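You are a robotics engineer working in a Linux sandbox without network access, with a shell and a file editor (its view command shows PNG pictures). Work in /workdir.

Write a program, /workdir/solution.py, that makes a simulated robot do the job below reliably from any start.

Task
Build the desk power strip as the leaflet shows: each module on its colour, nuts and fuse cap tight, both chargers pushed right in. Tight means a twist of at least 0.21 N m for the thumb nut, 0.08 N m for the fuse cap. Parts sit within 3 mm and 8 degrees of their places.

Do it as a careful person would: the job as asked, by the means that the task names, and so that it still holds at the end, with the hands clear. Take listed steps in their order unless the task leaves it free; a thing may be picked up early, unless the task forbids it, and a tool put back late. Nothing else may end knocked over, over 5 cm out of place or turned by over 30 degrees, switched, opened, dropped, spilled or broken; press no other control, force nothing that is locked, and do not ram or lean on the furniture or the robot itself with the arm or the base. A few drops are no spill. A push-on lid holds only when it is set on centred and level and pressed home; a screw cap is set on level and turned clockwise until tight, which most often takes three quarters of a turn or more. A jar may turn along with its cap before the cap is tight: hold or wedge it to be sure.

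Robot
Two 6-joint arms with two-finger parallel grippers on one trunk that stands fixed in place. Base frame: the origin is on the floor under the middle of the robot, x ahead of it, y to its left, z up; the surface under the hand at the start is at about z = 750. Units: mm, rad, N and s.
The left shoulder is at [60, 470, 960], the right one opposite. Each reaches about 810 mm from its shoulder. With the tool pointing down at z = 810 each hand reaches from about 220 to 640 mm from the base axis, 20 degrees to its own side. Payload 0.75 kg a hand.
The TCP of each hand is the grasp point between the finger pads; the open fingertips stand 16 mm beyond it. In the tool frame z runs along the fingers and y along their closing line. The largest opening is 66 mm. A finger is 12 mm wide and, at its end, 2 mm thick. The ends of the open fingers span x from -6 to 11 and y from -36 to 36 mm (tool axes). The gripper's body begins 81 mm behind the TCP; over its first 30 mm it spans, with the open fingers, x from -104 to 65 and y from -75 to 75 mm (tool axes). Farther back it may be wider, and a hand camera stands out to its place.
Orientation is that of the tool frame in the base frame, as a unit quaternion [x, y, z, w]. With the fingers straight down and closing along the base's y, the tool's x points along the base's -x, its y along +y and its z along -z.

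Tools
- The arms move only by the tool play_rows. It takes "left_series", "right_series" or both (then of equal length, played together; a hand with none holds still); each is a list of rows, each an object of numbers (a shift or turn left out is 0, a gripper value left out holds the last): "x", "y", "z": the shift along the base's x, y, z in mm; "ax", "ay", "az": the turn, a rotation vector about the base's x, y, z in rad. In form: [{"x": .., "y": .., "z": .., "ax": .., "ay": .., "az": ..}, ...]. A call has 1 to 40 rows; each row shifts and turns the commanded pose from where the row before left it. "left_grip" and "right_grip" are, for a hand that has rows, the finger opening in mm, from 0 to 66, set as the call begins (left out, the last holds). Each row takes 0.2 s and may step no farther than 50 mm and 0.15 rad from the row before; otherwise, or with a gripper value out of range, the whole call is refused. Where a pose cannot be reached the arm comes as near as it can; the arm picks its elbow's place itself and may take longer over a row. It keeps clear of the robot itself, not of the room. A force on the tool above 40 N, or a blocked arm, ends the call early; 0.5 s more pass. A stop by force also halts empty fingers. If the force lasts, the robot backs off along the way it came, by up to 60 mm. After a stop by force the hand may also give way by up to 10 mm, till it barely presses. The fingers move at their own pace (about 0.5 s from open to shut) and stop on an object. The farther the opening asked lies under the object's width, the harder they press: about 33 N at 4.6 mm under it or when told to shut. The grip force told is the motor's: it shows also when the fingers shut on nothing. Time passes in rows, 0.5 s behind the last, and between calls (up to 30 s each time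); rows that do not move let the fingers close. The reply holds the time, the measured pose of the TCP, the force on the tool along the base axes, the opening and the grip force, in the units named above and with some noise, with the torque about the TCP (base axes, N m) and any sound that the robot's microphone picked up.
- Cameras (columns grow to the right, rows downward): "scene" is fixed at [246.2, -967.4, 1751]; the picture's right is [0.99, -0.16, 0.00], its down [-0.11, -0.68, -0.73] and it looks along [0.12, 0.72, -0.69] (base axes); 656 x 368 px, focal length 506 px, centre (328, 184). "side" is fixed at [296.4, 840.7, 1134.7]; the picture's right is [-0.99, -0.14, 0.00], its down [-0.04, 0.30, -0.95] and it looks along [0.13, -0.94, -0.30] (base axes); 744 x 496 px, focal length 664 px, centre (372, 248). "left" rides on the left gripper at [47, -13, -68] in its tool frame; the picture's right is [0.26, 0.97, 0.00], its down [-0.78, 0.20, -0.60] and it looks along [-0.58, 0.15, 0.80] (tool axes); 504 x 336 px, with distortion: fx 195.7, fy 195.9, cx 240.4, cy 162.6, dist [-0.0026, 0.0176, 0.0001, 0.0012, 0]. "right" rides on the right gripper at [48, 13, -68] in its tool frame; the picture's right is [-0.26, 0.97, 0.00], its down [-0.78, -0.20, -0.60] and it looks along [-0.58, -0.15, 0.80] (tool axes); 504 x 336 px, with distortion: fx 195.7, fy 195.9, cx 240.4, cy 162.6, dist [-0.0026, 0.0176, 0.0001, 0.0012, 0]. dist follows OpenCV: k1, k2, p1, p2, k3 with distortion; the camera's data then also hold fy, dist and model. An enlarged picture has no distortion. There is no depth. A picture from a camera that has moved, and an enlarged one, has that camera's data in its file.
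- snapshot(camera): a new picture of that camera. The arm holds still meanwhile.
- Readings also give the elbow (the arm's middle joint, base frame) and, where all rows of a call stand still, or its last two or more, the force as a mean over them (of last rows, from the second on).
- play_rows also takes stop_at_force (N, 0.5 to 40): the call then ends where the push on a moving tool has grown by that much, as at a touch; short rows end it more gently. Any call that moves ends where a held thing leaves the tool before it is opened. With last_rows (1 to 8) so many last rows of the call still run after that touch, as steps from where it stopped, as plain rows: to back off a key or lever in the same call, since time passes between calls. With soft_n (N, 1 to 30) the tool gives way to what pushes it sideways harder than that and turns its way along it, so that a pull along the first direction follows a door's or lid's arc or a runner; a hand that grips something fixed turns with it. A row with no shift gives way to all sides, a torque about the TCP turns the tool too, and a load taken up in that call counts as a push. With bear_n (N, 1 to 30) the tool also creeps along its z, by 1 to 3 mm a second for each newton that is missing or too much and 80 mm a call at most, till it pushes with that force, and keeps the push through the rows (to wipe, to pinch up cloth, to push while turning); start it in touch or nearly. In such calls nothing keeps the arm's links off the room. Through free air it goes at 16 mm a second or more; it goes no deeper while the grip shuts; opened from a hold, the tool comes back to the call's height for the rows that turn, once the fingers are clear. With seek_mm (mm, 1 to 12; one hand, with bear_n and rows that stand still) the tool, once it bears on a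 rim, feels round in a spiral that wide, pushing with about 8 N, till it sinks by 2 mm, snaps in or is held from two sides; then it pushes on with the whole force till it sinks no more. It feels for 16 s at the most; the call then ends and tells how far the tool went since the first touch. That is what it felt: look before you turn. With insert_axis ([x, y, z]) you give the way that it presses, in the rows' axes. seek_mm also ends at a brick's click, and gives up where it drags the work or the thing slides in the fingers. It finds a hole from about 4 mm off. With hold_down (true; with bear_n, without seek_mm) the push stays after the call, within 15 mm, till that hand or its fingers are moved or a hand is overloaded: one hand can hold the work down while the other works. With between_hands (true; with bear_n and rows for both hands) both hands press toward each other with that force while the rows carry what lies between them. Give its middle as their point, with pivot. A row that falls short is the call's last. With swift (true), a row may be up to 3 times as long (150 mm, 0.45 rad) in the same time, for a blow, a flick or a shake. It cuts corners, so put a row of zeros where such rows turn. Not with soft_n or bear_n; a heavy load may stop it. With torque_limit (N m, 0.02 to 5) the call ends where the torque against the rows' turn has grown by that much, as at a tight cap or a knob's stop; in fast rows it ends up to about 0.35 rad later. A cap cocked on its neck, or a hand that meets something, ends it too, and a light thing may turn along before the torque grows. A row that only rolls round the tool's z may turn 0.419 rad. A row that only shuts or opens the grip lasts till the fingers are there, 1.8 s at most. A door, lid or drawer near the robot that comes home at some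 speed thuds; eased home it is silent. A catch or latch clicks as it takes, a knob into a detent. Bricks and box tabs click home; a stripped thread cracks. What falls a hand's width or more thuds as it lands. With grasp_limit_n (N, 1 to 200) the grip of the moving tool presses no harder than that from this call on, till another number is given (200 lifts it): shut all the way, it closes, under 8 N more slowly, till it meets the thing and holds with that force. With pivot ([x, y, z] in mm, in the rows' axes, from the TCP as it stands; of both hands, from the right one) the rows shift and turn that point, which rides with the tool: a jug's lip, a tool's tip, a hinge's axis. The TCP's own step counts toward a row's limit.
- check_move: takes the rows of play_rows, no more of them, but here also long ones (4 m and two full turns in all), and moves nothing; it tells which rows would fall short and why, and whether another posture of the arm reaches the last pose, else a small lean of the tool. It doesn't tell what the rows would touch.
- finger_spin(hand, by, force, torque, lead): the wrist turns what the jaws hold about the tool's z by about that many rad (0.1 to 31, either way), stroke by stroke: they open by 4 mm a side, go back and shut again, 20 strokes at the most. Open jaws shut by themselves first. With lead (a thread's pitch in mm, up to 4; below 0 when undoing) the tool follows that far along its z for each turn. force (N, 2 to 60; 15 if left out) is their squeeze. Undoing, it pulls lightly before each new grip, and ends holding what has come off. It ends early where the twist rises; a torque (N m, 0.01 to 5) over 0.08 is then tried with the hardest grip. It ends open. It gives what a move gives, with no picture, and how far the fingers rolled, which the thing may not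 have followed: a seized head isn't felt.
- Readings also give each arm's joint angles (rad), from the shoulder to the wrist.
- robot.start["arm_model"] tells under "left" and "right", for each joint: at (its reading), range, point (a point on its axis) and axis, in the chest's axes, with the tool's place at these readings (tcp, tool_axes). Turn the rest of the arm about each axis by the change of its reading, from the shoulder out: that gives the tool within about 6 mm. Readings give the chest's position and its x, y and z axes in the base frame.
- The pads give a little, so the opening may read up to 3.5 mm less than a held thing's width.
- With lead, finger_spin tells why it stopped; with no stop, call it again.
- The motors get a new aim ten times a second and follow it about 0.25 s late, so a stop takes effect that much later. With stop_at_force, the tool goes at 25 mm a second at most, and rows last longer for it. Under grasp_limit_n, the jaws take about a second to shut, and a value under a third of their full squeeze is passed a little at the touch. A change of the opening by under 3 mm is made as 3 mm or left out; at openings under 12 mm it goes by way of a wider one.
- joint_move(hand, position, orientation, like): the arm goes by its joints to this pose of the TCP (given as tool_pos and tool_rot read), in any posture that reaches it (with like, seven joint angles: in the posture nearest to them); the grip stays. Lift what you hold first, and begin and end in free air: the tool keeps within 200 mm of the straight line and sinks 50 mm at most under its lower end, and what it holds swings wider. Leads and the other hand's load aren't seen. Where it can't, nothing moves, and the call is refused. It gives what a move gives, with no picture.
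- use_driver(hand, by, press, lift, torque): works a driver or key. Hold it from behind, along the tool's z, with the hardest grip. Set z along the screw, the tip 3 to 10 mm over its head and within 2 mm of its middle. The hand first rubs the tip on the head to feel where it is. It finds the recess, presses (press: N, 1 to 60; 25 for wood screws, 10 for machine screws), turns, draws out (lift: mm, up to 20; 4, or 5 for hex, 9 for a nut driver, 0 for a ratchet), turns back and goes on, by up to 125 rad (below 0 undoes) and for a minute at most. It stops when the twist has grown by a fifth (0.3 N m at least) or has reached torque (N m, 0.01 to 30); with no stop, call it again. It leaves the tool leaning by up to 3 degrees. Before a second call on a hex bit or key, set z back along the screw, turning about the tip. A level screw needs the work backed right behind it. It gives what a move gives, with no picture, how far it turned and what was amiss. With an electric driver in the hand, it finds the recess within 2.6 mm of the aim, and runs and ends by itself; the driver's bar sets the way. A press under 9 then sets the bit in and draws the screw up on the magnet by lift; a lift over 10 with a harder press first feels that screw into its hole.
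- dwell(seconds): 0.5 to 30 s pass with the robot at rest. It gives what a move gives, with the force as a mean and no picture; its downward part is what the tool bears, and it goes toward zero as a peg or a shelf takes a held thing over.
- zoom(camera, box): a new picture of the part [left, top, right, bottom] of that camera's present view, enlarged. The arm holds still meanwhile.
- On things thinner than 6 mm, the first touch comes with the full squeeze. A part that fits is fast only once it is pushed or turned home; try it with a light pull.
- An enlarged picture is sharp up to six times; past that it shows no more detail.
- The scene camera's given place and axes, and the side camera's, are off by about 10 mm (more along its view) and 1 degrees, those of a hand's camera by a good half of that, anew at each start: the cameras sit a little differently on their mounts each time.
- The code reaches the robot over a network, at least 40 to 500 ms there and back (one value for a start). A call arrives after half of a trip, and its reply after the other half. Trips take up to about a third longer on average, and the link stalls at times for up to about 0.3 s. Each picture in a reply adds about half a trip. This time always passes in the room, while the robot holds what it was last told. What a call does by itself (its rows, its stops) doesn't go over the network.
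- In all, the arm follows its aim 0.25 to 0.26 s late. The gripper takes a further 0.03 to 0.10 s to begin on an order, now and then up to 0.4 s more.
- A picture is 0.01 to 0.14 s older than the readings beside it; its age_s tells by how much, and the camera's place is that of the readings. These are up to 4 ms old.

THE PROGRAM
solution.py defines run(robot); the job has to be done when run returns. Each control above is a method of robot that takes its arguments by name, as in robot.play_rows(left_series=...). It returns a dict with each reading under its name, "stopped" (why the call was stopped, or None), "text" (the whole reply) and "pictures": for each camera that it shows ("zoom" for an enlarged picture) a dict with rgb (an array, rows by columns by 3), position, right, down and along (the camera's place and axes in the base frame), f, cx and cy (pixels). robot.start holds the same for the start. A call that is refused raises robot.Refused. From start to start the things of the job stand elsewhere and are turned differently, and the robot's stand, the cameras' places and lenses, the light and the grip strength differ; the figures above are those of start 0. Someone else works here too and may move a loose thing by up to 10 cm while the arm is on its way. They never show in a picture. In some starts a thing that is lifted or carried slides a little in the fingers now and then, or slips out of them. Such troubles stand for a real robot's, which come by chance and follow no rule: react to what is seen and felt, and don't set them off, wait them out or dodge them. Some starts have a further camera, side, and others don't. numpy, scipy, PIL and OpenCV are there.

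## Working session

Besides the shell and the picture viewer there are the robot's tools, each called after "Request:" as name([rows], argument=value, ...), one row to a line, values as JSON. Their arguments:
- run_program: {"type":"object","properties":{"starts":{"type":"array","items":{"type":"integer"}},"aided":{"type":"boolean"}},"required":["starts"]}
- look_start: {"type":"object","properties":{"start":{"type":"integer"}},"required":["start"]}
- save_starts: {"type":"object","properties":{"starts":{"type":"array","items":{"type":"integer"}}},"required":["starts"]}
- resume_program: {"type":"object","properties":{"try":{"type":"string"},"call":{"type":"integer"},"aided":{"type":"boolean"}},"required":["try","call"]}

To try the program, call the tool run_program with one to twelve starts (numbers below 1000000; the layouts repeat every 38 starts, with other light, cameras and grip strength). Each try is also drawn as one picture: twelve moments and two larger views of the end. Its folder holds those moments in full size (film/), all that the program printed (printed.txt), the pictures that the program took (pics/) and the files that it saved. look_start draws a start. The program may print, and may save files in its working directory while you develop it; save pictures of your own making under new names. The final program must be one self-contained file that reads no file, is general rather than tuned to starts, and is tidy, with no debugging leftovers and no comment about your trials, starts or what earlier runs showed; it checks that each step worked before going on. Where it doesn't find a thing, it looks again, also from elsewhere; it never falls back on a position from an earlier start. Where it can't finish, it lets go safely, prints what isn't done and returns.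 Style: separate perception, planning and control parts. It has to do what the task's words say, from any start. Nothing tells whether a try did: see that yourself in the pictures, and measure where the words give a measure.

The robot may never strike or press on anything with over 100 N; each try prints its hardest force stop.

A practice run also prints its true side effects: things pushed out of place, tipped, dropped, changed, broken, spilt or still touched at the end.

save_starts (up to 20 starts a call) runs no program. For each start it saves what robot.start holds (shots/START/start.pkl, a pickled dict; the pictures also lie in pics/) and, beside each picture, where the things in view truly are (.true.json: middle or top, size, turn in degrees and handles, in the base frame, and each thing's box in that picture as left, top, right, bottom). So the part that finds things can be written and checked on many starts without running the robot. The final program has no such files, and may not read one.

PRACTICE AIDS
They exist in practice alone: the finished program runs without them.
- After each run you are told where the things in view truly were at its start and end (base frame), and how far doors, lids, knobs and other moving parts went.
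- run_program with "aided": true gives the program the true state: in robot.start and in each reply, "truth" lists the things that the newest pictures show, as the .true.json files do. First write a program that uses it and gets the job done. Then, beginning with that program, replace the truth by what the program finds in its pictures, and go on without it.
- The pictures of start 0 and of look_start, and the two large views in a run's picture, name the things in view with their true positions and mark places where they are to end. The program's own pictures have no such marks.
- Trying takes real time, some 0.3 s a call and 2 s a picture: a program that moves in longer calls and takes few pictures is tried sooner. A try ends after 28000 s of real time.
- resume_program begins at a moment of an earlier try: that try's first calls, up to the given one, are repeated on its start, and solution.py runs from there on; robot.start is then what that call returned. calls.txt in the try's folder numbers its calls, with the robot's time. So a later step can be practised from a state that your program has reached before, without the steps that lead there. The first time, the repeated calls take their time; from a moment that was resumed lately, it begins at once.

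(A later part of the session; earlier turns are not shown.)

```bash
cd /workdir; ls src dev runs | head -120; wc -l src/*.py; cat src/a_geom.py src/b_shape.py src/c_arm.py
```

```text
dev:
an9.py
build.py
c1.py
c2.py
c3.py
c4.py
c5.py
c6.py
c7.py
cal.pkl
cal2.pkl
cal3.pkl
core.py
d1.py
d2.py
d3.py
dims.py
e1.py
e10.py
e2.py
e3.py
e4.py
e5.py
e6.py
e7.py
e8.py
e9.py
harness.py
lib.py
m.png
m2.png
mont.py
old_shape.py
plot.py
scenes0.png
scenes1.png
scenes2.png
scenes3.png
t1.py
t10.py
t11.py
t12.py
t13.py
t14.py
t15.py
t16.py
t17.py
t18.py
t19.py
t2.py
t20.py
t3.py
t4.py
t5.py
t6.py
t7.py
t8.py
t9.py
tr.py
x1.py
x2.py
x3.py
xlib.py
xt.py

runs:
003_start1
004_start1
005_start1
006_start0
006_start8
007_start0
007_start18
008_start0
008_start12
008_start18
008_start29
008_start7
008_start8
009_start0
009_start8
010_start8
011_start12
011_start8
012_start8
013_start0
014_start12
014_start8
015_start8
016_start12
016_start16
016_start37
016_start5
017_start12
018_start12
019_start12
020_start12
021_start12
022_start12
023_start12
024_start12
025_start12
026_start12
027_start12
028_start1
028_start17
028_start19
028_start2
028_start20
028_start27
028_start29
028_start3
028_start31
028_start36

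src:
a_geom.py
b_shape.py
c_arm.py
  100 src/a_geom.py
  153 src/b_shape.py
   93 src/c_arm.py
  218 src/d_kit.py
  239 src/e_vision.py
  166 src/f_rig.py
  177 src/g_find.py
   88 src/h_world.py
  188 src/i_plan.py
  138 src/k_hand.py
   97 src/m_cell.py
   52 src/n_survey.py
 1709 total
import collections
import copy
import functools
import itertools
import math

import cv2
import numpy as np
from scipy.sparse.csgraph import dijkstra
from scipy.spatial import ConvexHull
from scipy.spatial.transform import Rotation

cv2.setNumThreads(1)

# ======================================================================================
# Geometry. Lengths are in mm, angles in rad, poses are 4 x 4 matrices.
# ======================================================================================

EX, EY, EZ = np.eye(3)
DEG = math.pi / 180


def unit(v):
    v = np.asarray(v, float)
    return v / np.maximum(np.linalg.norm(v, axis=-1, keepdims=True), 1e-12)


def norm(v):
    return float(np.linalg.norm(v))


def cross(a, b):
    return a[..., [1, 2, 0]] * b[..., [2, 0, 1]] - a[..., [2, 0, 1]] * b[..., [1, 2, 0]]


def wrap(angle):
    return (angle + math.pi) % (2 * math.pi) - math.pi


def rot(vector):
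    return cv2.Rodrigues(np.array(vector, float))[0]


def rotvec(matrix):
    return Rotation.from_matrix(matrix[:3, :3]).as_rotvec()


def angle_between(a, b):
    return math.acos(np.clip(unit(a) @ unit(b), -1, 1))


def turn_onto(a, b):
    """The smallest rotation that takes the direction a to the direction b."""
    return rot(unit(np.cross(a, b)) * angle_between(a, b))


def pose(position=(0, 0, 0), rotation=None):
    out = np.eye(4)
    out[:3, 3] = position
    if rotation is not None:
        out[:3, :3] = rotation
    return out


def turn(vector):
    return pose(rotation=rot(vector))


def flat_pose(x, y, z, yaw):
    return pose((x, y, z), rot(EZ * yaw))


def inverse(T):
    return pose(-T[:3, :3].T @ T[:3, 3], T[:3, :3].T)


def apply(T, points):
    return np.asarray(points, float) @ T[:3, :3].T + T[:3, 3]


def shifted(T, by):
    return pose(T[:3, 3] + by, T[:3, :3])


def nudged(T, step):
    """T shifted by step[:3] and turned about its own origin by step[3:], in the outer axes."""
    return pose(T[:3, 3] + step[:3], rot(step[3:]) @ T[:3, :3])


def difference(goal, T):
    """The step that nudges T onto goal."""
    return np.r_[goal[:3, 3] - T[:3, 3], rotvec(goal[:3, :3] @ T[:3, :3].T)]


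def yaw_of(T):
    return math.atan2(T[1, 0], T[0, 0])


def tilt_of(T):
    return angle_between(T[:3, 2], EZ)


# ======================================================================================
# Shapes: the convex solids that a thing is made of, and the edges that a camera sees.
# ======================================================================================

class Shape:
    """Solids (as planes and as points on their skin) and edges (as weighted points)."""

    def __init__(self, spacing=1.5, grain=4.0):
        self.spacing, self.grain = spacing, grain
        self.rows = np.zeros((0, 14))
        self.outlines = []
        self.planes, self.firsts = np.zeros((0, 4)), []
        self.skin, self.normals = np.zeros((0, 3)), np.zeros((0, 3))
        self.centre, self.half, self.radius = np.zeros(3), np.zeros(3), 0.0

    def solid(self, corners):
        """The convex hull of the corners."""
        hull = ConvexHull(corners)
        _, distinct = np.unique(hull.equations.round(5) + 0.0, axis=0, return_index=True)
        self.firsts.append(len(self.planes))
        self.planes = np.vstack([self.planes, hull.equations[distinct]])
        points, normals = [], []
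        for triangle, plane in zip(hull.points[hull.simplices], hull.equations):
            count = math.ceil(np.linalg.norm(triangle - triangle[[1, 2, 0]], axis=1).max() / self.grain)
            i, j = np.triu_indices(count + 1)
            points.append(np.c_[i, j - i, count - j] @ triangle / count)
            normals.append(np.tile(plane[:3], (len(i), 1)))
        points, normals = np.vstack(points), np.vstack(normals)
        _, kept = np.unique(np.floor(points / self.grain), axis=0, return_index=True)
        self.skin = np.vstack([self.skin, points[kept], hull.points[hull.vertices]])
        self.normals = np.vstack([self.normals, normals[kept], np.zeros((len(hull.vertices), 3))])
        self._bound()

    def _bound(self):
        self.centre = (self.skin.min(0) + self.skin.max(0)) / 2
        self.half = self.skin.max(0) - self.centre
        self.radius = np.linalg.norm(self.skin - self.centre, axis=1).max()

    def join(self, other, at):
        """Takes in another shape, shifted to this place."""
        self.rows = np.vstack([self.rows, other.rows + np.r_[at, np.zeros(11)]])
        self.outlines += [(x + at[0], y + at[1], radius, low + at[2], high + at[2], weight)
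                          for x, y, radius, low, high, weight in other.outlines]
        self.firsts += [len(self.planes) + first for first in other.firsts]
        self.planes = np.vstack([self.planes, other.planes - np.outer(other.planes[:, :3] @ at, (0, 0, 0, 1))])
        self.skin, self.normals = np.vstack([self.skin, other.skin + at]), np.vstack([self.normals, other.normals])
        self._bound()

    def box(self, centre, size, rounding=0.0):
        signs = np.array(list(itertools.product((-1, 1), repeat=3)))
        half = np.array(size, float) / 2
        self.solid(np.vstack([centre + signs * (half - rounding * (1 - axis)) for axis in np.eye(3)]))

    def prism(self, x, y, radius, low, high):
        a = np.arange(16) * math.pi / 8
        rim = np.c_[x + radius * np.cos(a), y + radius * np.sin(a)]
        self.solid(np.vstack([np.c_[rim, np.full(16, z)] for z in (low, high)]))

    def _add_edge(self, points, tangents, weight, rounding=0.0, faces=(0, 0, 0, 0, 0, 0)):
        rows = np.zeros((len(points), 14))
        rows[:, :3], rows[:, 3:6], rows[:, 8:] = points, tangents, faces
        rows[:, 6], rows[:, 7] = weight, rounding
        if weight:
            self.rows = np.vstack([self.rows, rows])

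    def line(self, a, b, weight=1.0, rounding=0.0, faces=(0, 0, 0, 0, 0, 0)):
        a, b = np.array(a, float), np.array(b, float)
        count = max(2, int(norm(b - a) / self.spacing))
        share = (np.arange(count) + 1.0) / (count + 1)
        self._add_edge(a + share[:, None] * (b - a), unit(b - a), weight, rounding, faces)

    def rectangle(self, centre, size, weight=1.0):
        """A rectangle; one of its three sizes is zero."""
        u, v = [row for row in np.diag(size) / 2 if row.any()]
        corners = [centre + i * u + j * v for i, j in ((-1, -1), (1, -1), (1, 1), (-1, 1))]
        for k in range(4):
            self.line(corners[k - 1], corners[k], weight)

    def ring(self, centre, radius, weight=1.0):
        count = max(16, int(2 * math.pi * radius / self.spacing))
        a = np.arange(count) * 2 * math.pi / count
        cos, sin = np.cos(a), np.sin(a)
        self._add_edge(centre + radius * np.c_[cos, sin, 0 * a], np.c_[-sin, cos, 0 * a], weight)

    def frame(self, centre, size, rounding=0.0, top=1.0, sides=1.0, bottom=1.0):
        """The twelve edges of a box, weighted by where they lie."""
        half = np.array(size, float) / 2 - rounding
        for axis, s, t in itertools.product(range(3), (-1, 1), (-1, 1)):
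            along = np.eye(3)[axis]
            n1, n2 = s * np.eye(3)[axis - 1], t * np.eye(3)[axis - 2]
            middle = centre + (n1 + n2) * half
            weight = sides if axis == 2 else top if (n1 + n2)[2] > 0 else bottom
            self.line(middle - along * half, middle + along * half, weight, rounding, np.r_[n1, n2])

    def block(self, centre, size, rounding=0.0, **weights):
        self.box(centre, size, rounding)
        self.frame(centre, size, rounding, **weights)

    def tube(self, x, y, radius, low, high, top=1.0, sides=1.0, bottom=1.0):
        """An upright cylinder with its two rims and its outline."""
        self.prism(x, y, radius, low, high)
        self.ring((x, y, high), radius, top)
        self.ring((x, y, low), radius, bottom)
        self.outlines.append((x, y, radius, low, high, sides))

    def edges(self, eye):
        """Points, tangents and weights of the edges as they appear from eye (shape's frame)."""
        rows = self.rows
        points, tangents, weights = rows[:, :3].copy(), rows[:, 3:6], rows[:, 6].copy()
        soft = rows[:, 7] > 0
        if soft.any():
            sight, n1, n2 = eye - points[soft], rows[soft, 8:11], rows[soft, 11:14]
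            outline = ((sight * n1).sum(1) > 0) != ((sight * n2).sum(1) > 0)
            out = unit(cross(tangents[soft], sight))
            out *= np.sign((out * (n1 + n2)).sum(1))[:, None]
            points[soft] += np.where(outline[:, None], out, unit(n1 + n2)) * rows[soft, 7:8]
            weights[soft] *= np.where(outline, 1.0, 0.3 / (1 + rows[soft, 7]))
        for x, y, radius, low, high, weight in self.outlines:
            away = eye[:2] - (x, y)
            spread = math.acos(min(1.0, radius / max(norm(away), 1e-6)))
            count = max(2, int((high - low) / self.spacing))
            z = low + (high - low) * (np.arange(count) + 1.0) / (count + 1)
            for a in math.atan2(away[1], away[0]) + np.array([-spread, spread]):
                line = np.c_[0 * z + x + radius * math.cos(a), 0 * z + y + radius * math.sin(a), z]
                points = np.vstack([points, line])
                tangents = np.vstack([tangents, np.tile(EZ, (count, 1))])
                weights = np.r_[weights, np.full(count, weight if spread > 0.2 else 0.0)]
        return points, tangents, weights

    def gap(self, points, enough):
        """How near the points come to the solids (below zero inside of one), up to enough."""
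        points = points[(np.abs(points - self.centre) < self.half + enough).all(1)]
        if not len(points):
            return enough
        heights = points @ self.planes[:, :3].T + self.planes[:, 3]
        return min(enough, np.maximum.reduceat(heights, self.firsts, axis=1).min())

    def hides(self, points, eye, grow):
        """Which of the points are hidden from eye by the solids, each grown by so much."""
        hidden = np.zeros(len(points), bool)
        rays = eye - points
        share = np.clip(((self.centre - points) * rays).sum(1) / (rays * rays).sum(1), 0, 1)
        near = np.linalg.norm(points + share[:, None] * rays - self.centre, axis=1) < self.radius + grow + 1
        if near.any():
            height = points[near] @ self.planes[:, :3].T + (self.planes[:, 3] - grow)
            rise = rays[near] @ self.planes[:, :3].T
            crossing = -height / np.where(np.abs(rise) < 1e-9, 1e-9, rise)
            enter = np.maximum.reduceat(np.where(rise <= -1e-9, crossing, 0), self.firsts, axis=1)
            leave = np.minimum.reduceat(np.where(rise > -1e-9, crossing, 1), self.firsts, axis=1)
            hidden[near] = (np.maximum(enter, 0) < np.minimum(leave, 1)).any(1)
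        return hidden


# ======================================================================================
# The arms' kinematics.
# ======================================================================================

SIDES = ("left", "right")
SHOULDER = {"left": np.array([60.0, 470.0, 960.0]), "right": np.array([60.0, -470.0, 960.0])}
OTHER = {"left": "right", "right": "left"}
OUTWARD = {"left": 1, "right": -1}
JOINT_LOW = np.array([-3.054, -1.815, 0.2, -3.054, -1.83, -3.054])
JOINT_HIGH = np.array([3.054, 1.222, 3.107, 3.054, 2.2, 3.054])
EASY_LOW = np.array([-2.9, -1.65, 0.4, -2.0, 0.25, -2.88])
EASY_HIGH = np.array([2.9, 1.18, 2.9, 2.0, 2.03, 2.88])
ELBOW = np.array([59.55, 0.0, 300.0])
FOREARM, HAND = 300.0, 199.7
UPPER_ARM, ELBOW_BEND = math.hypot(ELBOW[0], ELBOW[2]), math.atan2(ELBOW[0], ELBOW[2])
LEAST_STRETCH, MOST_STRETCH = 230.0, 593.0


def about_y(angle):
    c, s = math.cos(angle), math.sin(angle)
    return np.array([[c, 0, s], [0, 1, 0], [-s, 0, c]])


def about_z(angle):
    c, s = math.cos(angle), math.sin(angle)
    return np.array([[c, -s, 0], [s, c, 0], [0, 0, 1]])


def chain(side, q):
    """The tool's pose at the joint angles q, a point on each joint's axis, and the axes."""
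    waist = about_z(q[0])
    upper = waist @ about_y(q[1])
    fore = upper @ about_y(q[2]) @ about_z(q[3])
    hand = fore @ about_y(q[4]) @ about_z(q[5])
    elbow = SHOULDER[side] + upper @ ELBOW
    wrist = elbow + FOREARM * fore[:, 2]
    points = np.array([SHOULDER[side], SHOULDER[side], elbow, wrist, wrist, wrist])
    axes = np.array([EZ, waist[:, 1], waist[:, 1], fore[:, 2], fore[:, 1], hand[:, 2]])
    return pose(wrist + HAND * hand[:, 2], hand), points, axes


def forward(side, q):
    return chain(side, q)[0]


def jacobian(side, q, point):
    """How a point that rides with the tool shifts and turns with each joint."""
    _, points, axes = chain(side, q)
    return np.vstack([np.cross(axes, point - points).T, axes.T])


def weight_torques(side, q):
    """What the arm's own weight asks of each joint, in N m."""
    T, points, axes = chain(side, q)
    links = ((points[1:3].mean(0), 8.0, 2), (points[2:4].mean(0), 7.0, 3), (apply(T, -120 * EZ), 10.0, 6))
    return sum((np.arange(6) < borne_by) * cross(axes, centre - points)[:, 2] * weight / -1000
               for centre, weight, borne_by in links)


def wrist_from_shoulder(side, T):
    return T[..., :3, 3] - HAND * T[..., :3, 2] - SHOULDER[side]


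def joints_for(side, T):
    """The joint angles (elbow up, wrist bent down) that put the tool at T, or as near as can be."""
    x, y, z = np.moveaxis(wrist_from_shoulder(side, T), -1, 0)
    cosine = (x * x + y * y + z * z - UPPER_ARM ** 2 - FOREARM ** 2) / (2 * UPPER_ARM * FOREARM)
    bend, waist = np.arccos(np.clip(cosine, -1, 1)), np.arctan2(y, x)
    lift = np.arctan2(np.hypot(x, y), z) - np.arctan2(FOREARM * np.sin(bend), UPPER_ARM + FOREARM * np.cos(bend))
    cw, sw, cp, sp = np.cos(waist), np.sin(waist), np.cos(lift + bend), np.sin(lift + bend)
    forearm = np.stack([cw * cp, sw * cp, -sp, -sw, cw, 0 * cw, cw * sp, sw * sp, cp], -1)
    R = forearm.reshape(T.shape[:-2] + (3, 3)) @ T[..., :3, :3]
    return np.stack([waist, lift - ELBOW_BEND, bend + ELBOW_BEND, np.arctan2(R[..., 1, 2], R[..., 0, 2]),
                     np.arccos(np.clip(R[..., 2, 2], -1, 1)), np.arctan2(R[..., 2, 1], -R[..., 2, 0])], -1)


def strain(side, T, spare=0.0):
    """How awkward these poses of the tool are for an arm; infinite where it doesn't get there with ease."""
    q, far = joints_for(side, T), np.linalg.norm(wrist_from_shoulder(side, T), axis=-1)
    easy = (((q > EASY_LOW) & (q < EASY_HIGH - spare / 300)).all(-1)
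            & (far > LEAST_STRETCH) & (far < MOST_STRETCH - spare))
    cost = (0.25 * q[..., 3] ** 2 + np.maximum(0.6 - q[..., 4], 0) + 0.02 * q[..., 5] ** 2
            + (np.maximum(far - 550, 0) / 60) ** 2 + (np.maximum(q[..., 1] - 1.05, 0) / 0.2) ** 2)
    return np.where(easy, cost, np.inf)


def drawn_in(side, T, spare=10.0):
    """The pose, shifted level toward the shoulder as far as it takes to be within reach."""
    wrist = wrist_from_shoulder(side, T)
    most = math.sqrt(max((MOST_STRETCH - spare) ** 2 - wrist[2] ** 2, 1.0))
    return shifted(T, np.r_[wrist[:2], 0] * min(0.0, most / norm(wrist[:2]) - 1))
```

```bash
cd /workdir; cat src/d_kit.py src/e_vision.py
```

```text
# ======================================================================================
# The kit and the robot as shapes. A part's frame has its origin under its middle.
# ======================================================================================

TABLE_Z, BOARD_Z = 750.0, 756.0
BOARD_SIZE = np.array([800.0, 340.0])
POCKETS = {"fuse module": [-140.0], "switch module": [-84.0], "socket module": [-28.0, 28.0],
           "charging module": [84.0], "network module": [140.0]}
POCKET_XS = sorted(x for xs in POCKETS.values() for x in xs)
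POCKET_FLOOR, HOUSING_TOP, STUD_X, STUD_TOP = 14.2, 34.0, 195.0, 64.0
MODULE_TOP, NECK_TOP, COVER_THICKNESS = 34.0, 48.0, 12.0
PIN_Y, PIN_LENGTH = 9.5, 14.0
ON_BOARD = {"housing": (0, 35, 0), "cover": (0, 130, 0)}
STANDS = {"charger": ((270, 95), (345, 95)), "fuse": ((270, 10),)}
IN_STAND = {"charger": 2.0, "fuse": 0.0}
COLOURS = {"fuse module": "yellow", "switch module": "red", "socket module": "white", "charging module": "green",
           "network module": "blue", "nut": "yellow", "cap": "black", "charger": "black"}
ROUND = ("nut", "fuse", "cap")

# The rotations in which a part lies still, and those in which it is mostly found.
UPRIGHT, ON_SIDE, ON_EDGE, UPSIDE_DOWN = np.eye(3), rot(-90 * DEG * EY), rot(90 * DEG * EX), rot(math.pi * EY)
RESTS = {"nut": (UPRIGHT, UPSIDE_DOWN), "fuse": (ON_SIDE,), "cap": (UPRIGHT, ON_SIDE, UPSIDE_DOWN),
         "charger": (ON_SIDE, ON_EDGE, UPSIDE_DOWN), "cover": (UPRIGHT,),
         **{kind: (UPRIGHT, ON_SIDE, ON_EDGE, UPSIDE_DOWN) for kind in POCKETS}}
USUAL_RESTS = {kind: rests[:2 if kind in ("nut", "cap") else 1] for kind, rests in RESTS.items()}


def board_shape():
    """The board with the stands of the chargers and the fuse."""
    shape = Shape(6.0, 60.0)
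    shape.block((0, 0, -3), (*BOARD_SIZE, 6), 1.0, top=2.0, sides=0, bottom=0.6)
    shape.spacing, shape.grain = 3.0, 8.0
    for x, y in STANDS["charger"]:
        shape.block((x, y, 8), (36, 44, 16), top=0.7, sides=0.7, bottom=0.4)
    shape.tube(*STANDS["fuse"][0], 9.7, 0, 10, bottom=0.5)
    return shape


def ladder(shape, opening, low, high):
    """The bars of a frame with six openings."""
    middle, height = (low + high) / 2, high - low
    for sign in (-1, 1):
        shape.box((0, sign * (29 + opening[1] / 2) / 2, middle), (430, 29 - opening[1] / 2, height))
    ends = [-215] + [x + sign * opening[0] / 2 for x in POCKET_XS for sign in (-1, 1)] + [215]
    for a, b in zip(ends[::2], ends[1::2]):
        shape.box(((a + b) / 2, 0, middle), (b - a, 58, height))


def housing_shape():
    shape = Shape(3.0, 8.0)
    ladder(shape, (43.4, 46), 2.5, HOUSING_TOP)
    shape.box((0, 0, POCKET_FLOOR / 2 + 1.25), (430, 58, POCKET_FLOOR - 2.5))
    shape.frame((0, 0, HOUSING_TOP / 2 + 1.25), (430, 58, HOUSING_TOP - 2.5), sides=0.3, bottom=0.3)
    for x in POCKET_XS:
        shape.rectangle(np.array((x, 0, POCKET_FLOOR + 0.1)), (24, 24, 0), 2.0)
        shape.rectangle(np.array((x, 0, POCKET_FLOOR + 0.1)), (43.3, 45.9, 0), 0.2)
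        shape.rectangle(np.array((x, 0, HOUSING_TOP)), (45, 48.3, 0), 0.3)
        shape.rectangle(np.array((x, -29.2, 18)), (26.3, 0, 9), 1.5)
    for x in (-STUD_X, STUD_X):
        shape.tube(x, 0, 4, HOUSING_TOP, STUD_TOP - 1, top=0, bottom=0.3)
        shape.ring((x, 0, STUD_TOP), 3, 0.5)
    return shape


def cover_shape():
    shape = Shape(3.0, 8.0)
    ladder(shape, (37.1, 41.2), 0, COVER_THICKNESS)
    shape.frame((0, 0, COVER_THICKNESS / 2), (430, 58, COVER_THICKNESS), sides=0.6, bottom=0.4)
    for x in POCKET_XS:
        shape.rectangle(np.array((x, 0, COVER_THICKNESS)), (37.1, 41.2, 0))
    for x in (-STUD_X, STUD_X):
        shape.ring((x, 0, COVER_THICKNESS), 5, 1.5)
    return shape


def module_shape(kind):
    shape = Shape()
    shape.box((0, 0, 9.8), (42, 45, 19.6))
    shape.frame((0, 0, 10.8), (42, 45, 17.6), 0.5, bottom=0.5)
    shape.block((0, 0, 25), (35, 38, 18), 1.2, bottom=0)
    face = np.array((0, 0, MODULE_TOP + 0.1))
    if kind == "fuse module":
        shape.tube(0, 0, 8, MODULE_TOP, NECK_TOP - 0.6, top=0)
        shape.ring((0, 0, NECK_TOP), 7.4, 0.5)
        shape.ring((0, 0, NECK_TOP), 3.9)
    if kind == "switch module":
        shape.rectangle(face, (18, 28, 0))
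        shape.block(face + 1.4 * EZ, (14, 24, 3), 0.5, sides=0, bottom=0)
    if kind == "socket module":
        shape.ring(face, 16.3, 0.3)
    for sign in (-1, 1):
        if kind == "socket module":
            shape.ring(face + sign * PIN_Y * EY, 2.4, 2.0)
        if kind == "charging module":
            shape.rectangle(face + sign * 9 * EY, (13.3, 6, 0))
        if kind == "network module":
            shape.rectangle(face + sign * 9.4 * EY, (14.7, 11.9, 0))
    return shape


def nut_shape():
    shape = Shape(1.2)
    shape.tube(0, 0, 14, 6, 16.3, top=0, bottom=0.5)
    shape.tube(0, 0, 8.5, 0, 6, top=0, bottom=0.5)
    shape.ring((0, 0, 17), 13.3)
    shape.ring((0, 0, 17), 4.15, 1.5)
    shape.ring((0, 0, 0), 4.15)
    return shape


def fuse_shape():
    shape = Shape(0.8, 2.0)
    shape.tube(0, 0, 3.15, 0, 32, top=1.5, bottom=1.5)
    for z in (6, 26):
        shape.ring((0, 0, z), 3.15, 0.5)
    return shape


def cap_shape():
    shape = Shape(1.2)
    shape.tube(0, 0, 13, 0, 33, top=0.5)
    shape.prism(0, 0, 11.2, 33, 36)
    shape.ring((0, 0, 36), 11.2)
    shape.ring((0, 0, 0), 8.6)
    return shape


def charger_shape():
    shape = Shape(1.2)
    shape.block((0, 0, PIN_LENGTH + 20), (26, 36, 40), 4.0)
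    shape.rectangle(np.array((0, 0, PIN_LENGTH + 40.1)), (4.2, 9.2, 0), 2.0)
    for y in (-PIN_Y, PIN_Y):
        shape.tube(0, y, 2, 1, PIN_LENGTH, top=0, bottom=0.5)
    return shape


def finger_shape(sign):
    """The finger on this side of the tool's y, as it stands when the jaws are shut."""
    slices = [[(x, sign * y, z) for x in xs for y in ys] for z, xs, ys in (
        (16, (-2, 8.7), (0, 1.3)), (-27, (-24, 19.5), (4.3, 25)), (-36, (-28.5, 28), (5.2, 27.5)),
        (-46, (-32, 29.5), (6, 28)), (-56, (-27, 24), (7, 28)), (-81, (-26, 19), (7, 28)))]
    shape = Shape()
    shape.solid(np.vstack(slices[:2]))
    shape.grain = 9.0
    shape.solid(np.vstack(slices[1:5]))
    shape.solid(np.vstack(slices[4:]))
    return shape


def palm_shape(side):
    """The gripper's rail, body, camera and bracket, in the tool's frame."""
    shape = Shape(grain=14.0)
    shape.box((2.5, 0, -96), (66, 150, 30))
    shape.box((0, 0, -165), (66, 80, 110))
    shape.box((55, -13 if side == "left" else 13, -80), (24, 24, 24))
    shape.solid([(x, y, z) for y in (-25, 25) for x, z in ((-104, -112), (-90, -84), (-30, -115),
                                                         (-30, -145), (-62, -145))])
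    return shape


def link_shape(length):
    shape = Shape(grain=25.0)
    shape.box((0, 0, length / 2), (64, 76, length + 60), 10.0)
    return shape


def kit_shape():
    """The board with the housing on it."""
    shape = board_shape()
    shape.join(housing_shape(), np.array(ON_BOARD["housing"], float))
    return shape


def trunk_shape():
    """The plate that the arms stand on, and its post."""
    shape = Shape(grain=400.0)
    shape.box((-30, 0, 805), (420, 1220, 60))
    shape.prism(-200, 0, 45, 835, 1400)
    return shape


def foot_shape():
    """The base of an arm, about its shoulder."""
    shape = Shape(grain=400.0)
    shape.prism(0, 0, 80, -127, 30)
    return shape


SHAPES = {"board": board_shape(), "kit": kit_shape(), "housing": housing_shape(),
          "cover": cover_shape(), "nut": nut_shape(), "fuse": fuse_shape(), "cap": cap_shape(),
          "charger": charger_shape(), **{kind: module_shape(kind) for kind in POCKETS}}
FINGERS = {sign: finger_shape(sign) for sign in (-1, 1)}
PALMS = {side: palm_shape(side) for side in SIDES}
LINK = link_shape(FOREARM)
TRUNK = (trunk_shape(), np.eye(4))
FEET = {side: (foot_shape(), pose(SHOULDER[side])) for side in SIDES}


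def gripper_bodies(side, tool, opening):
    """The two fingers and the palm, each as a shape with its pose."""
    fingers = [(FINGERS[sign], shifted(tool, tool[:3, 1] * sign * opening / 2)) for sign in (-1, 1)]
    return fingers + [(PALMS[side], tool)]


def link_bodies(side, q):
    """The forearm and the upper arm."""
    _, points, axes = chain(side, q)
    bodies = []
    for a, b, across in ((points[2], points[3], axes[4]), (points[1], points[2], axes[1])):
        along = unit(b - a)
        bodies.append((LINK, pose(a, np.c_[cross(across, along), across, along])))
    return bodies


def arm_bodies(side, q, opening):
    return gripper_bodies(side, forward(side, q), opening) + link_bodies(side, q)


# ======================================================================================
# Perception: pictures, and poses fitted to the edges in them.
# ======================================================================================

class View:
    """A picture, the camera's pose, and the bodies of the robot that stand in the way."""

    def __init__(self, picture, camera):
        self.camera = camera
        self.rgb = picture["rgb"]
        self.size = np.array(self.rgb.shape[1::-1])
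        axes = np.c_[picture["right"], picture["down"], picture["along"]]
        self.read = pose(picture["position"], Rotation.from_matrix(axes).as_matrix())
        self.pose = self.read
        self.focal = np.array([picture["f"], picture.get("fy", picture["f"])])
        self.centre = np.array([picture["cx"], picture["cy"]]) - 0.5
        self.dist = picture.get("dist")
        self.joints, self.openings = {}, {}
        self.robot = []

    @property
    def eye(self):
        return self.pose[:3, 3]

    def smooth(self):
        return cv2.GaussianBlur(self.rgb.astype(np.float32), (0, 0), 0.7)

    def field(self, blur):
        """Where edges are and which way they run: the gradient's doubled angle, blurred."""
        gx, gy = cv2.Sobel(self.smooth, -1, 1, 0) / 8, cv2.Sobel(self.smooth, -1, 0, 1) / 8
        xx, yy, xy = (gx * gx).sum(2), (gy * gy).sum(2), (gx * gy).sum(2)
        return cv2.GaussianBlur(np.dstack([xx - yy, 2 * xy]) / (xx + yy + 25)[..., None], (0, 0), blur)

    def project(self, points):
        """Pixels of points; what lies behind the camera lands far outside the picture."""
        local = (points - self.eye) @ self.pose[:3, :3]
        depth = local[..., 2:]
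        flat = np.where(depth > 5, np.clip(local[..., :2] / np.maximum(depth, 5), -9, 9), 9)
        if self.dist is not None:
            k1, k2, p1, p2, k3 = self.dist
            x, y = flat[..., :1], flat[..., 1:]
            r2 = np.minimum(x * x + y * y, 4)
            skew = np.concatenate([2 * p1 * x * y + p2 * (r2 + 2 * x * x),
                                   p1 * (r2 + 2 * y * y) + 2 * p2 * x * y], -1)
            flat = flat * (1 + r2 * (k1 + r2 * (k2 + r2 * k3))) + skew
        return flat * self.focal + self.centre

    def inside(self, pixels, border=2):
        return ((pixels >= border) & (pixels <= self.size - 1 - border)).all(-1)

    def look_up(self, image, pixels):
        """The image's values at the pixels, zero outside of it."""
        index = np.clip(np.rint(pixels).astype(int), 0, self.size - 1)
        values = image[index[..., 1], index[..., 0]]
        return values * self.inside(pixels, 0).reshape(values.shape[:pixels.ndim - 1] + (1,) * (image.ndim - 2))

    def scale(self, point):
        """Pixels a millimetre at this point."""
        return self.focal[0] / max(20.0, (point - self.eye) @ self.pose[:3, 2])

    def shows(self, points, others=(), margin=1.5):
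        """Which points are in the picture, with neither the robot nor the other bodies before them."""
        shown = self.inside(self.project(points))
        for bodies, grow in ((self.robot, margin), (others, -0.1)):
            for shape, T in bodies:
                if shown.any():
                    back = inverse(T)
                    shown[shown] = ~shape.hides(apply(back, points[shown]), apply(back, self.eye), grow)
        return shown


def visible_edges(view, shape, T, others=(), margin=1.5, most=400):
    """Places, tangents and weights of the shape's edge points that the view shows."""
    eye = apply(inverse(T), view.eye)
    points, tangents, weights = shape.edges(eye)
    kept = np.flatnonzero((weights > 0) & view.inside(view.project(apply(T, points))))
    kept = kept[::1 + len(kept) // (2 * most)]
    kept = kept[~shape.hides(points[kept], eye, -0.15)]
    kept = kept[view.shows(apply(T, points[kept]), others, margin)]
    return apply(T, points[kept]), tangents[kept] @ T[:3, :3].T, weights[kept]


class Match:
    """For each visible edge point of a shape, the nearest edges in the picture, across it."""

    def __init__(self, view, shape, T, reach, others=(), margin=1.5):
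        """reach is how far to search, in pixels."""
        self.view = view
        self.points, tangents, self.weights = visible_edges(view, shape, T, others, margin)
        self.count = len(self.points)
        self.across = unit(cross(self.points - view.eye, tangents))
        if self.count:
            self._measure(tangents, reach)

    def _measure(self, tangents, reach):
        view = self.view
        pixels = view.project(self.points)
        along = unit(view.project(self.points + 0.1 * tangents) - pixels)
        normal = np.c_[-along[:, 1], along[:, 0]]
        gain = ((view.project(self.points + 0.1 * self.across) - pixels) * normal).sum(1) / 0.1
        self.across *= np.sign(gain)[:, None]
        self.gain = np.maximum(np.abs(gain), 1e-3)
        step = 0.5 if reach < 8 else 1.0
        offsets = np.arange(-reach - 2 * step, reach + 2.1 * step, step)
        profile = 0
        for slide in (-1.5, 0, 1.5):
            at = ((pixels + slide * along)[:, None] + offsets[:, None] * normal[:, None]).astype(np.float32)
            profile += cv2.remap(view.smooth, at[..., 0], at[..., 1], cv2.INTER_LINEAR,
                                 borderMode=cv2.BORDER_REPLICATE) / 3
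        slope = np.linalg.norm(profile[:, 2:] - profile[:, :-2], axis=2) / (2 * step)
        before, here, after = slope[:, :-2], slope[:, 1:-1], slope[:, 2:]
        peaks = np.where((here >= before) & (here > after), here, 0)
        best = np.argsort(-peaks, axis=1)[:, :4]
        shift = 0.5 * step * (before - after) / np.minimum(before - 2 * here + after, -1e-6)
        self.offsets = np.take_along_axis(offsets[2:-2] + np.clip(shift, -step, step), best, 1)
        self.strengths = np.clip((np.take_along_axis(peaks, best, 1) - 1.5) / 8, 0, 1) ** 0.5

    def rates(self, centre):
        """Pixels that each point moves across its edge as the shape shifts and turns about centre."""
        return np.c_[self.across, cross(self.points - centre, self.across)] * self.gain[:, None]

    def weigh(self, moved, width):
        """The offsets left to the likeliest edges once the points have moved, and the trust in them."""
        left = self.offsets - moved[:, None]
        trust = self.strengths / (1 + (left / (width + 0.12 * self.gain[:, None])) ** 2) ** 2
        rows, best = np.arange(self.count), trust.argmax(1)
        return left[rows, best], trust[rows, best]

    def precision(self):
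        """Each point's weight as a measurement; the points of one picture err together."""
        return self.weights / (0.35 ** 2 + (0.12 * self.gain) ** 2) * min(1.0, 40 / self.weights.sum())


def solve(terms, information, offset, widths):
    """The step of the unknowns that best fits the matches, given their prior.

    A term is a match and how far its points move with each unknown. Returns the step, its
    information, and the share of the edges that then lie on edges in the pictures.
    """
    step = np.zeros(len(offset))
    for width in widths:
        total, pull, found, count = information.copy(), -information @ (offset + step), 0.0, 1e-9
        for match, rates in terms:
            left, trust = match.weigh(rates @ step, width)
            weighted = rates.T * (trust * match.precision())
            total += weighted @ rates
            pull += weighted @ left
            share = min(1.0, 60 / match.weights.sum())
            found += share * match.weights @ match.weigh(rates @ step, 1.2)[1]
            count += share * match.weights.sum()
        step += np.linalg.solve(total, pull)
    return step, total, found / count


Fit = collections.namedtuple("Fit", "pose support spread count")
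JITTER = 1.2e-3


def fit_pose(shape, T, views, sigma, reach, others=(), centre=None, axes=None, margin=1.5, start=None):
    """Fits a shape's pose to the views.

    The prior is T with the standard deviations sigma (shift, turn; in the given axes) about
    centre, a point of the shape. The search begins at start and reaches so many millimetres.
    The result's spread is the covariance of that shift and turn in the base's axes.
    """
    pivot = pose(shape.centre if centre is None else centre)
    prior = T @ pivot
    now = prior if start is None else start @ pivot
    frame = np.kron(np.eye(2), np.eye(3) if axes is None else axes)
    information = np.diag(np.r_[np.zeros(6), np.full(2 * len(views), JITTER ** -2)])
    information[:6, :6] = frame @ np.diag(np.array(sigma, float) ** -2) @ frame.T
    for share in (1.0, 0.6, 0.3, 0.0):
        terms, widest = [], 0
        for k, view in enumerate(views):
            pixels = min(24.0, 2.5 + share * reach * view.scale(now[:3, 3]))
            match = Match(view, shape, now @ inverse(pivot), pixels, others, margin)
            if match.count > 3:
                rates = np.zeros((match.count, len(information)))
                rates[:, :6] = match.rates(now[:3, 3])
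                rates[:, 6 + 2 * k:8 + 2 * k] = match.rates(view.eye)[:, 3:] @ view.pose[:3, :2]
                terms.append((match, rates))
                widest = max(widest, pixels)
        offset = np.r_[difference(now, prior), np.zeros(2 * len(views))]
        step, total, support = solve(terms, information, offset, np.geomspace(max(widest, 1), 0.9 + share, 6))
        now = nudged(now, step[:6])
    count = sum(match.count for match, _ in terms)
    return Fit(now @ inverse(pivot), support, np.linalg.inv(total)[:6, :6], count)


def edge_directions(view, points, tangents, weights):
    """What the view's field holds where these edge points lie on edges, weighted to a sum of one."""
    along = unit(view.project(points + 0.5 * tangents) - view.project(points))
    doubled = np.c_[along[:, 1] ** 2 - along[:, 0] ** 2, -2 * along[:, 0] * along[:, 1]]
    return doubled * weights[:, None] / weights.sum()


def promising(shape, starts, shifts, views, step, others=(), count=3):
    """Of the start poses, each shifted in all these ways, the few whose edges fit the views best."""
    scores = np.zeros((len(starts), len(shifts)))
    for view in views:
        blur = 0.45 * step * view.scale(apply(starts[0], shape.centre))
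        field = view.field(max(1.0, 1.4 ** round(math.log(blur, 1.4))))
        for k, T in enumerate(starts):
            points, tangents, weights = visible_edges(view, shape, T, others, most=max(70, int(shape.radius)))
            if len(points) > 8:
                found = view.look_up(field, view.project(points + shifts[:, None]))
                scores[k] += (found * edge_directions(view, points, tangents, weights)).sum((1, 2))
    best = []
    for _ in range(count):
        k, n = np.unravel_index(scores.argmax(), scores.shape)
        best.append(shifted(starts[k], shifts[n]))
        alike = [norm(difference(T, starts[k])[3:]) * shape.radius < 3 * step for T in starts]
        scores[np.ix_(alike, np.linalg.norm(shifts - shifts[n], axis=1) < 1.6 * step)] = -np.inf
    return best


def steps_within(spread, step):
    count = int(spread / step)
    return np.arange(-count, count + 1) * step


def track(shape, T, views, sigma, spread, sweep, others=(), centre=None, axes=np.eye(3)):
    """Fits a shape that may have slid in the plane of the first two axes.

    It may have gone by spread along them and turned by sweep about the third. A fit that lies
    away from T has to be clearly the better one.
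    """
    centre = shape.centre if centre is None else centre
    point, step = apply(T, centre), max(1.5, spread / 7)
    angles = steps_within(sweep, max(sweep / 4, 1.5 * step / shape.radius))
    starts = [pose(point) @ turn(angle * axes[:, 2]) @ pose(-point) @ T for angle in angles]
    shifts = np.array(list(itertools.product(steps_within(spread, step), repeat=2))) @ axes[:, :2].T
    fits = [fit_pose(shape, start, views, sigma, 1.5 * step, others, centre, axes)
            for start in [T] + promising(shape, starts, shifts, views, step, others, 2)]
    return fits[int(np.argmax([fit.support for fit in fits] + np.array([0.03, 0, 0])))]
```

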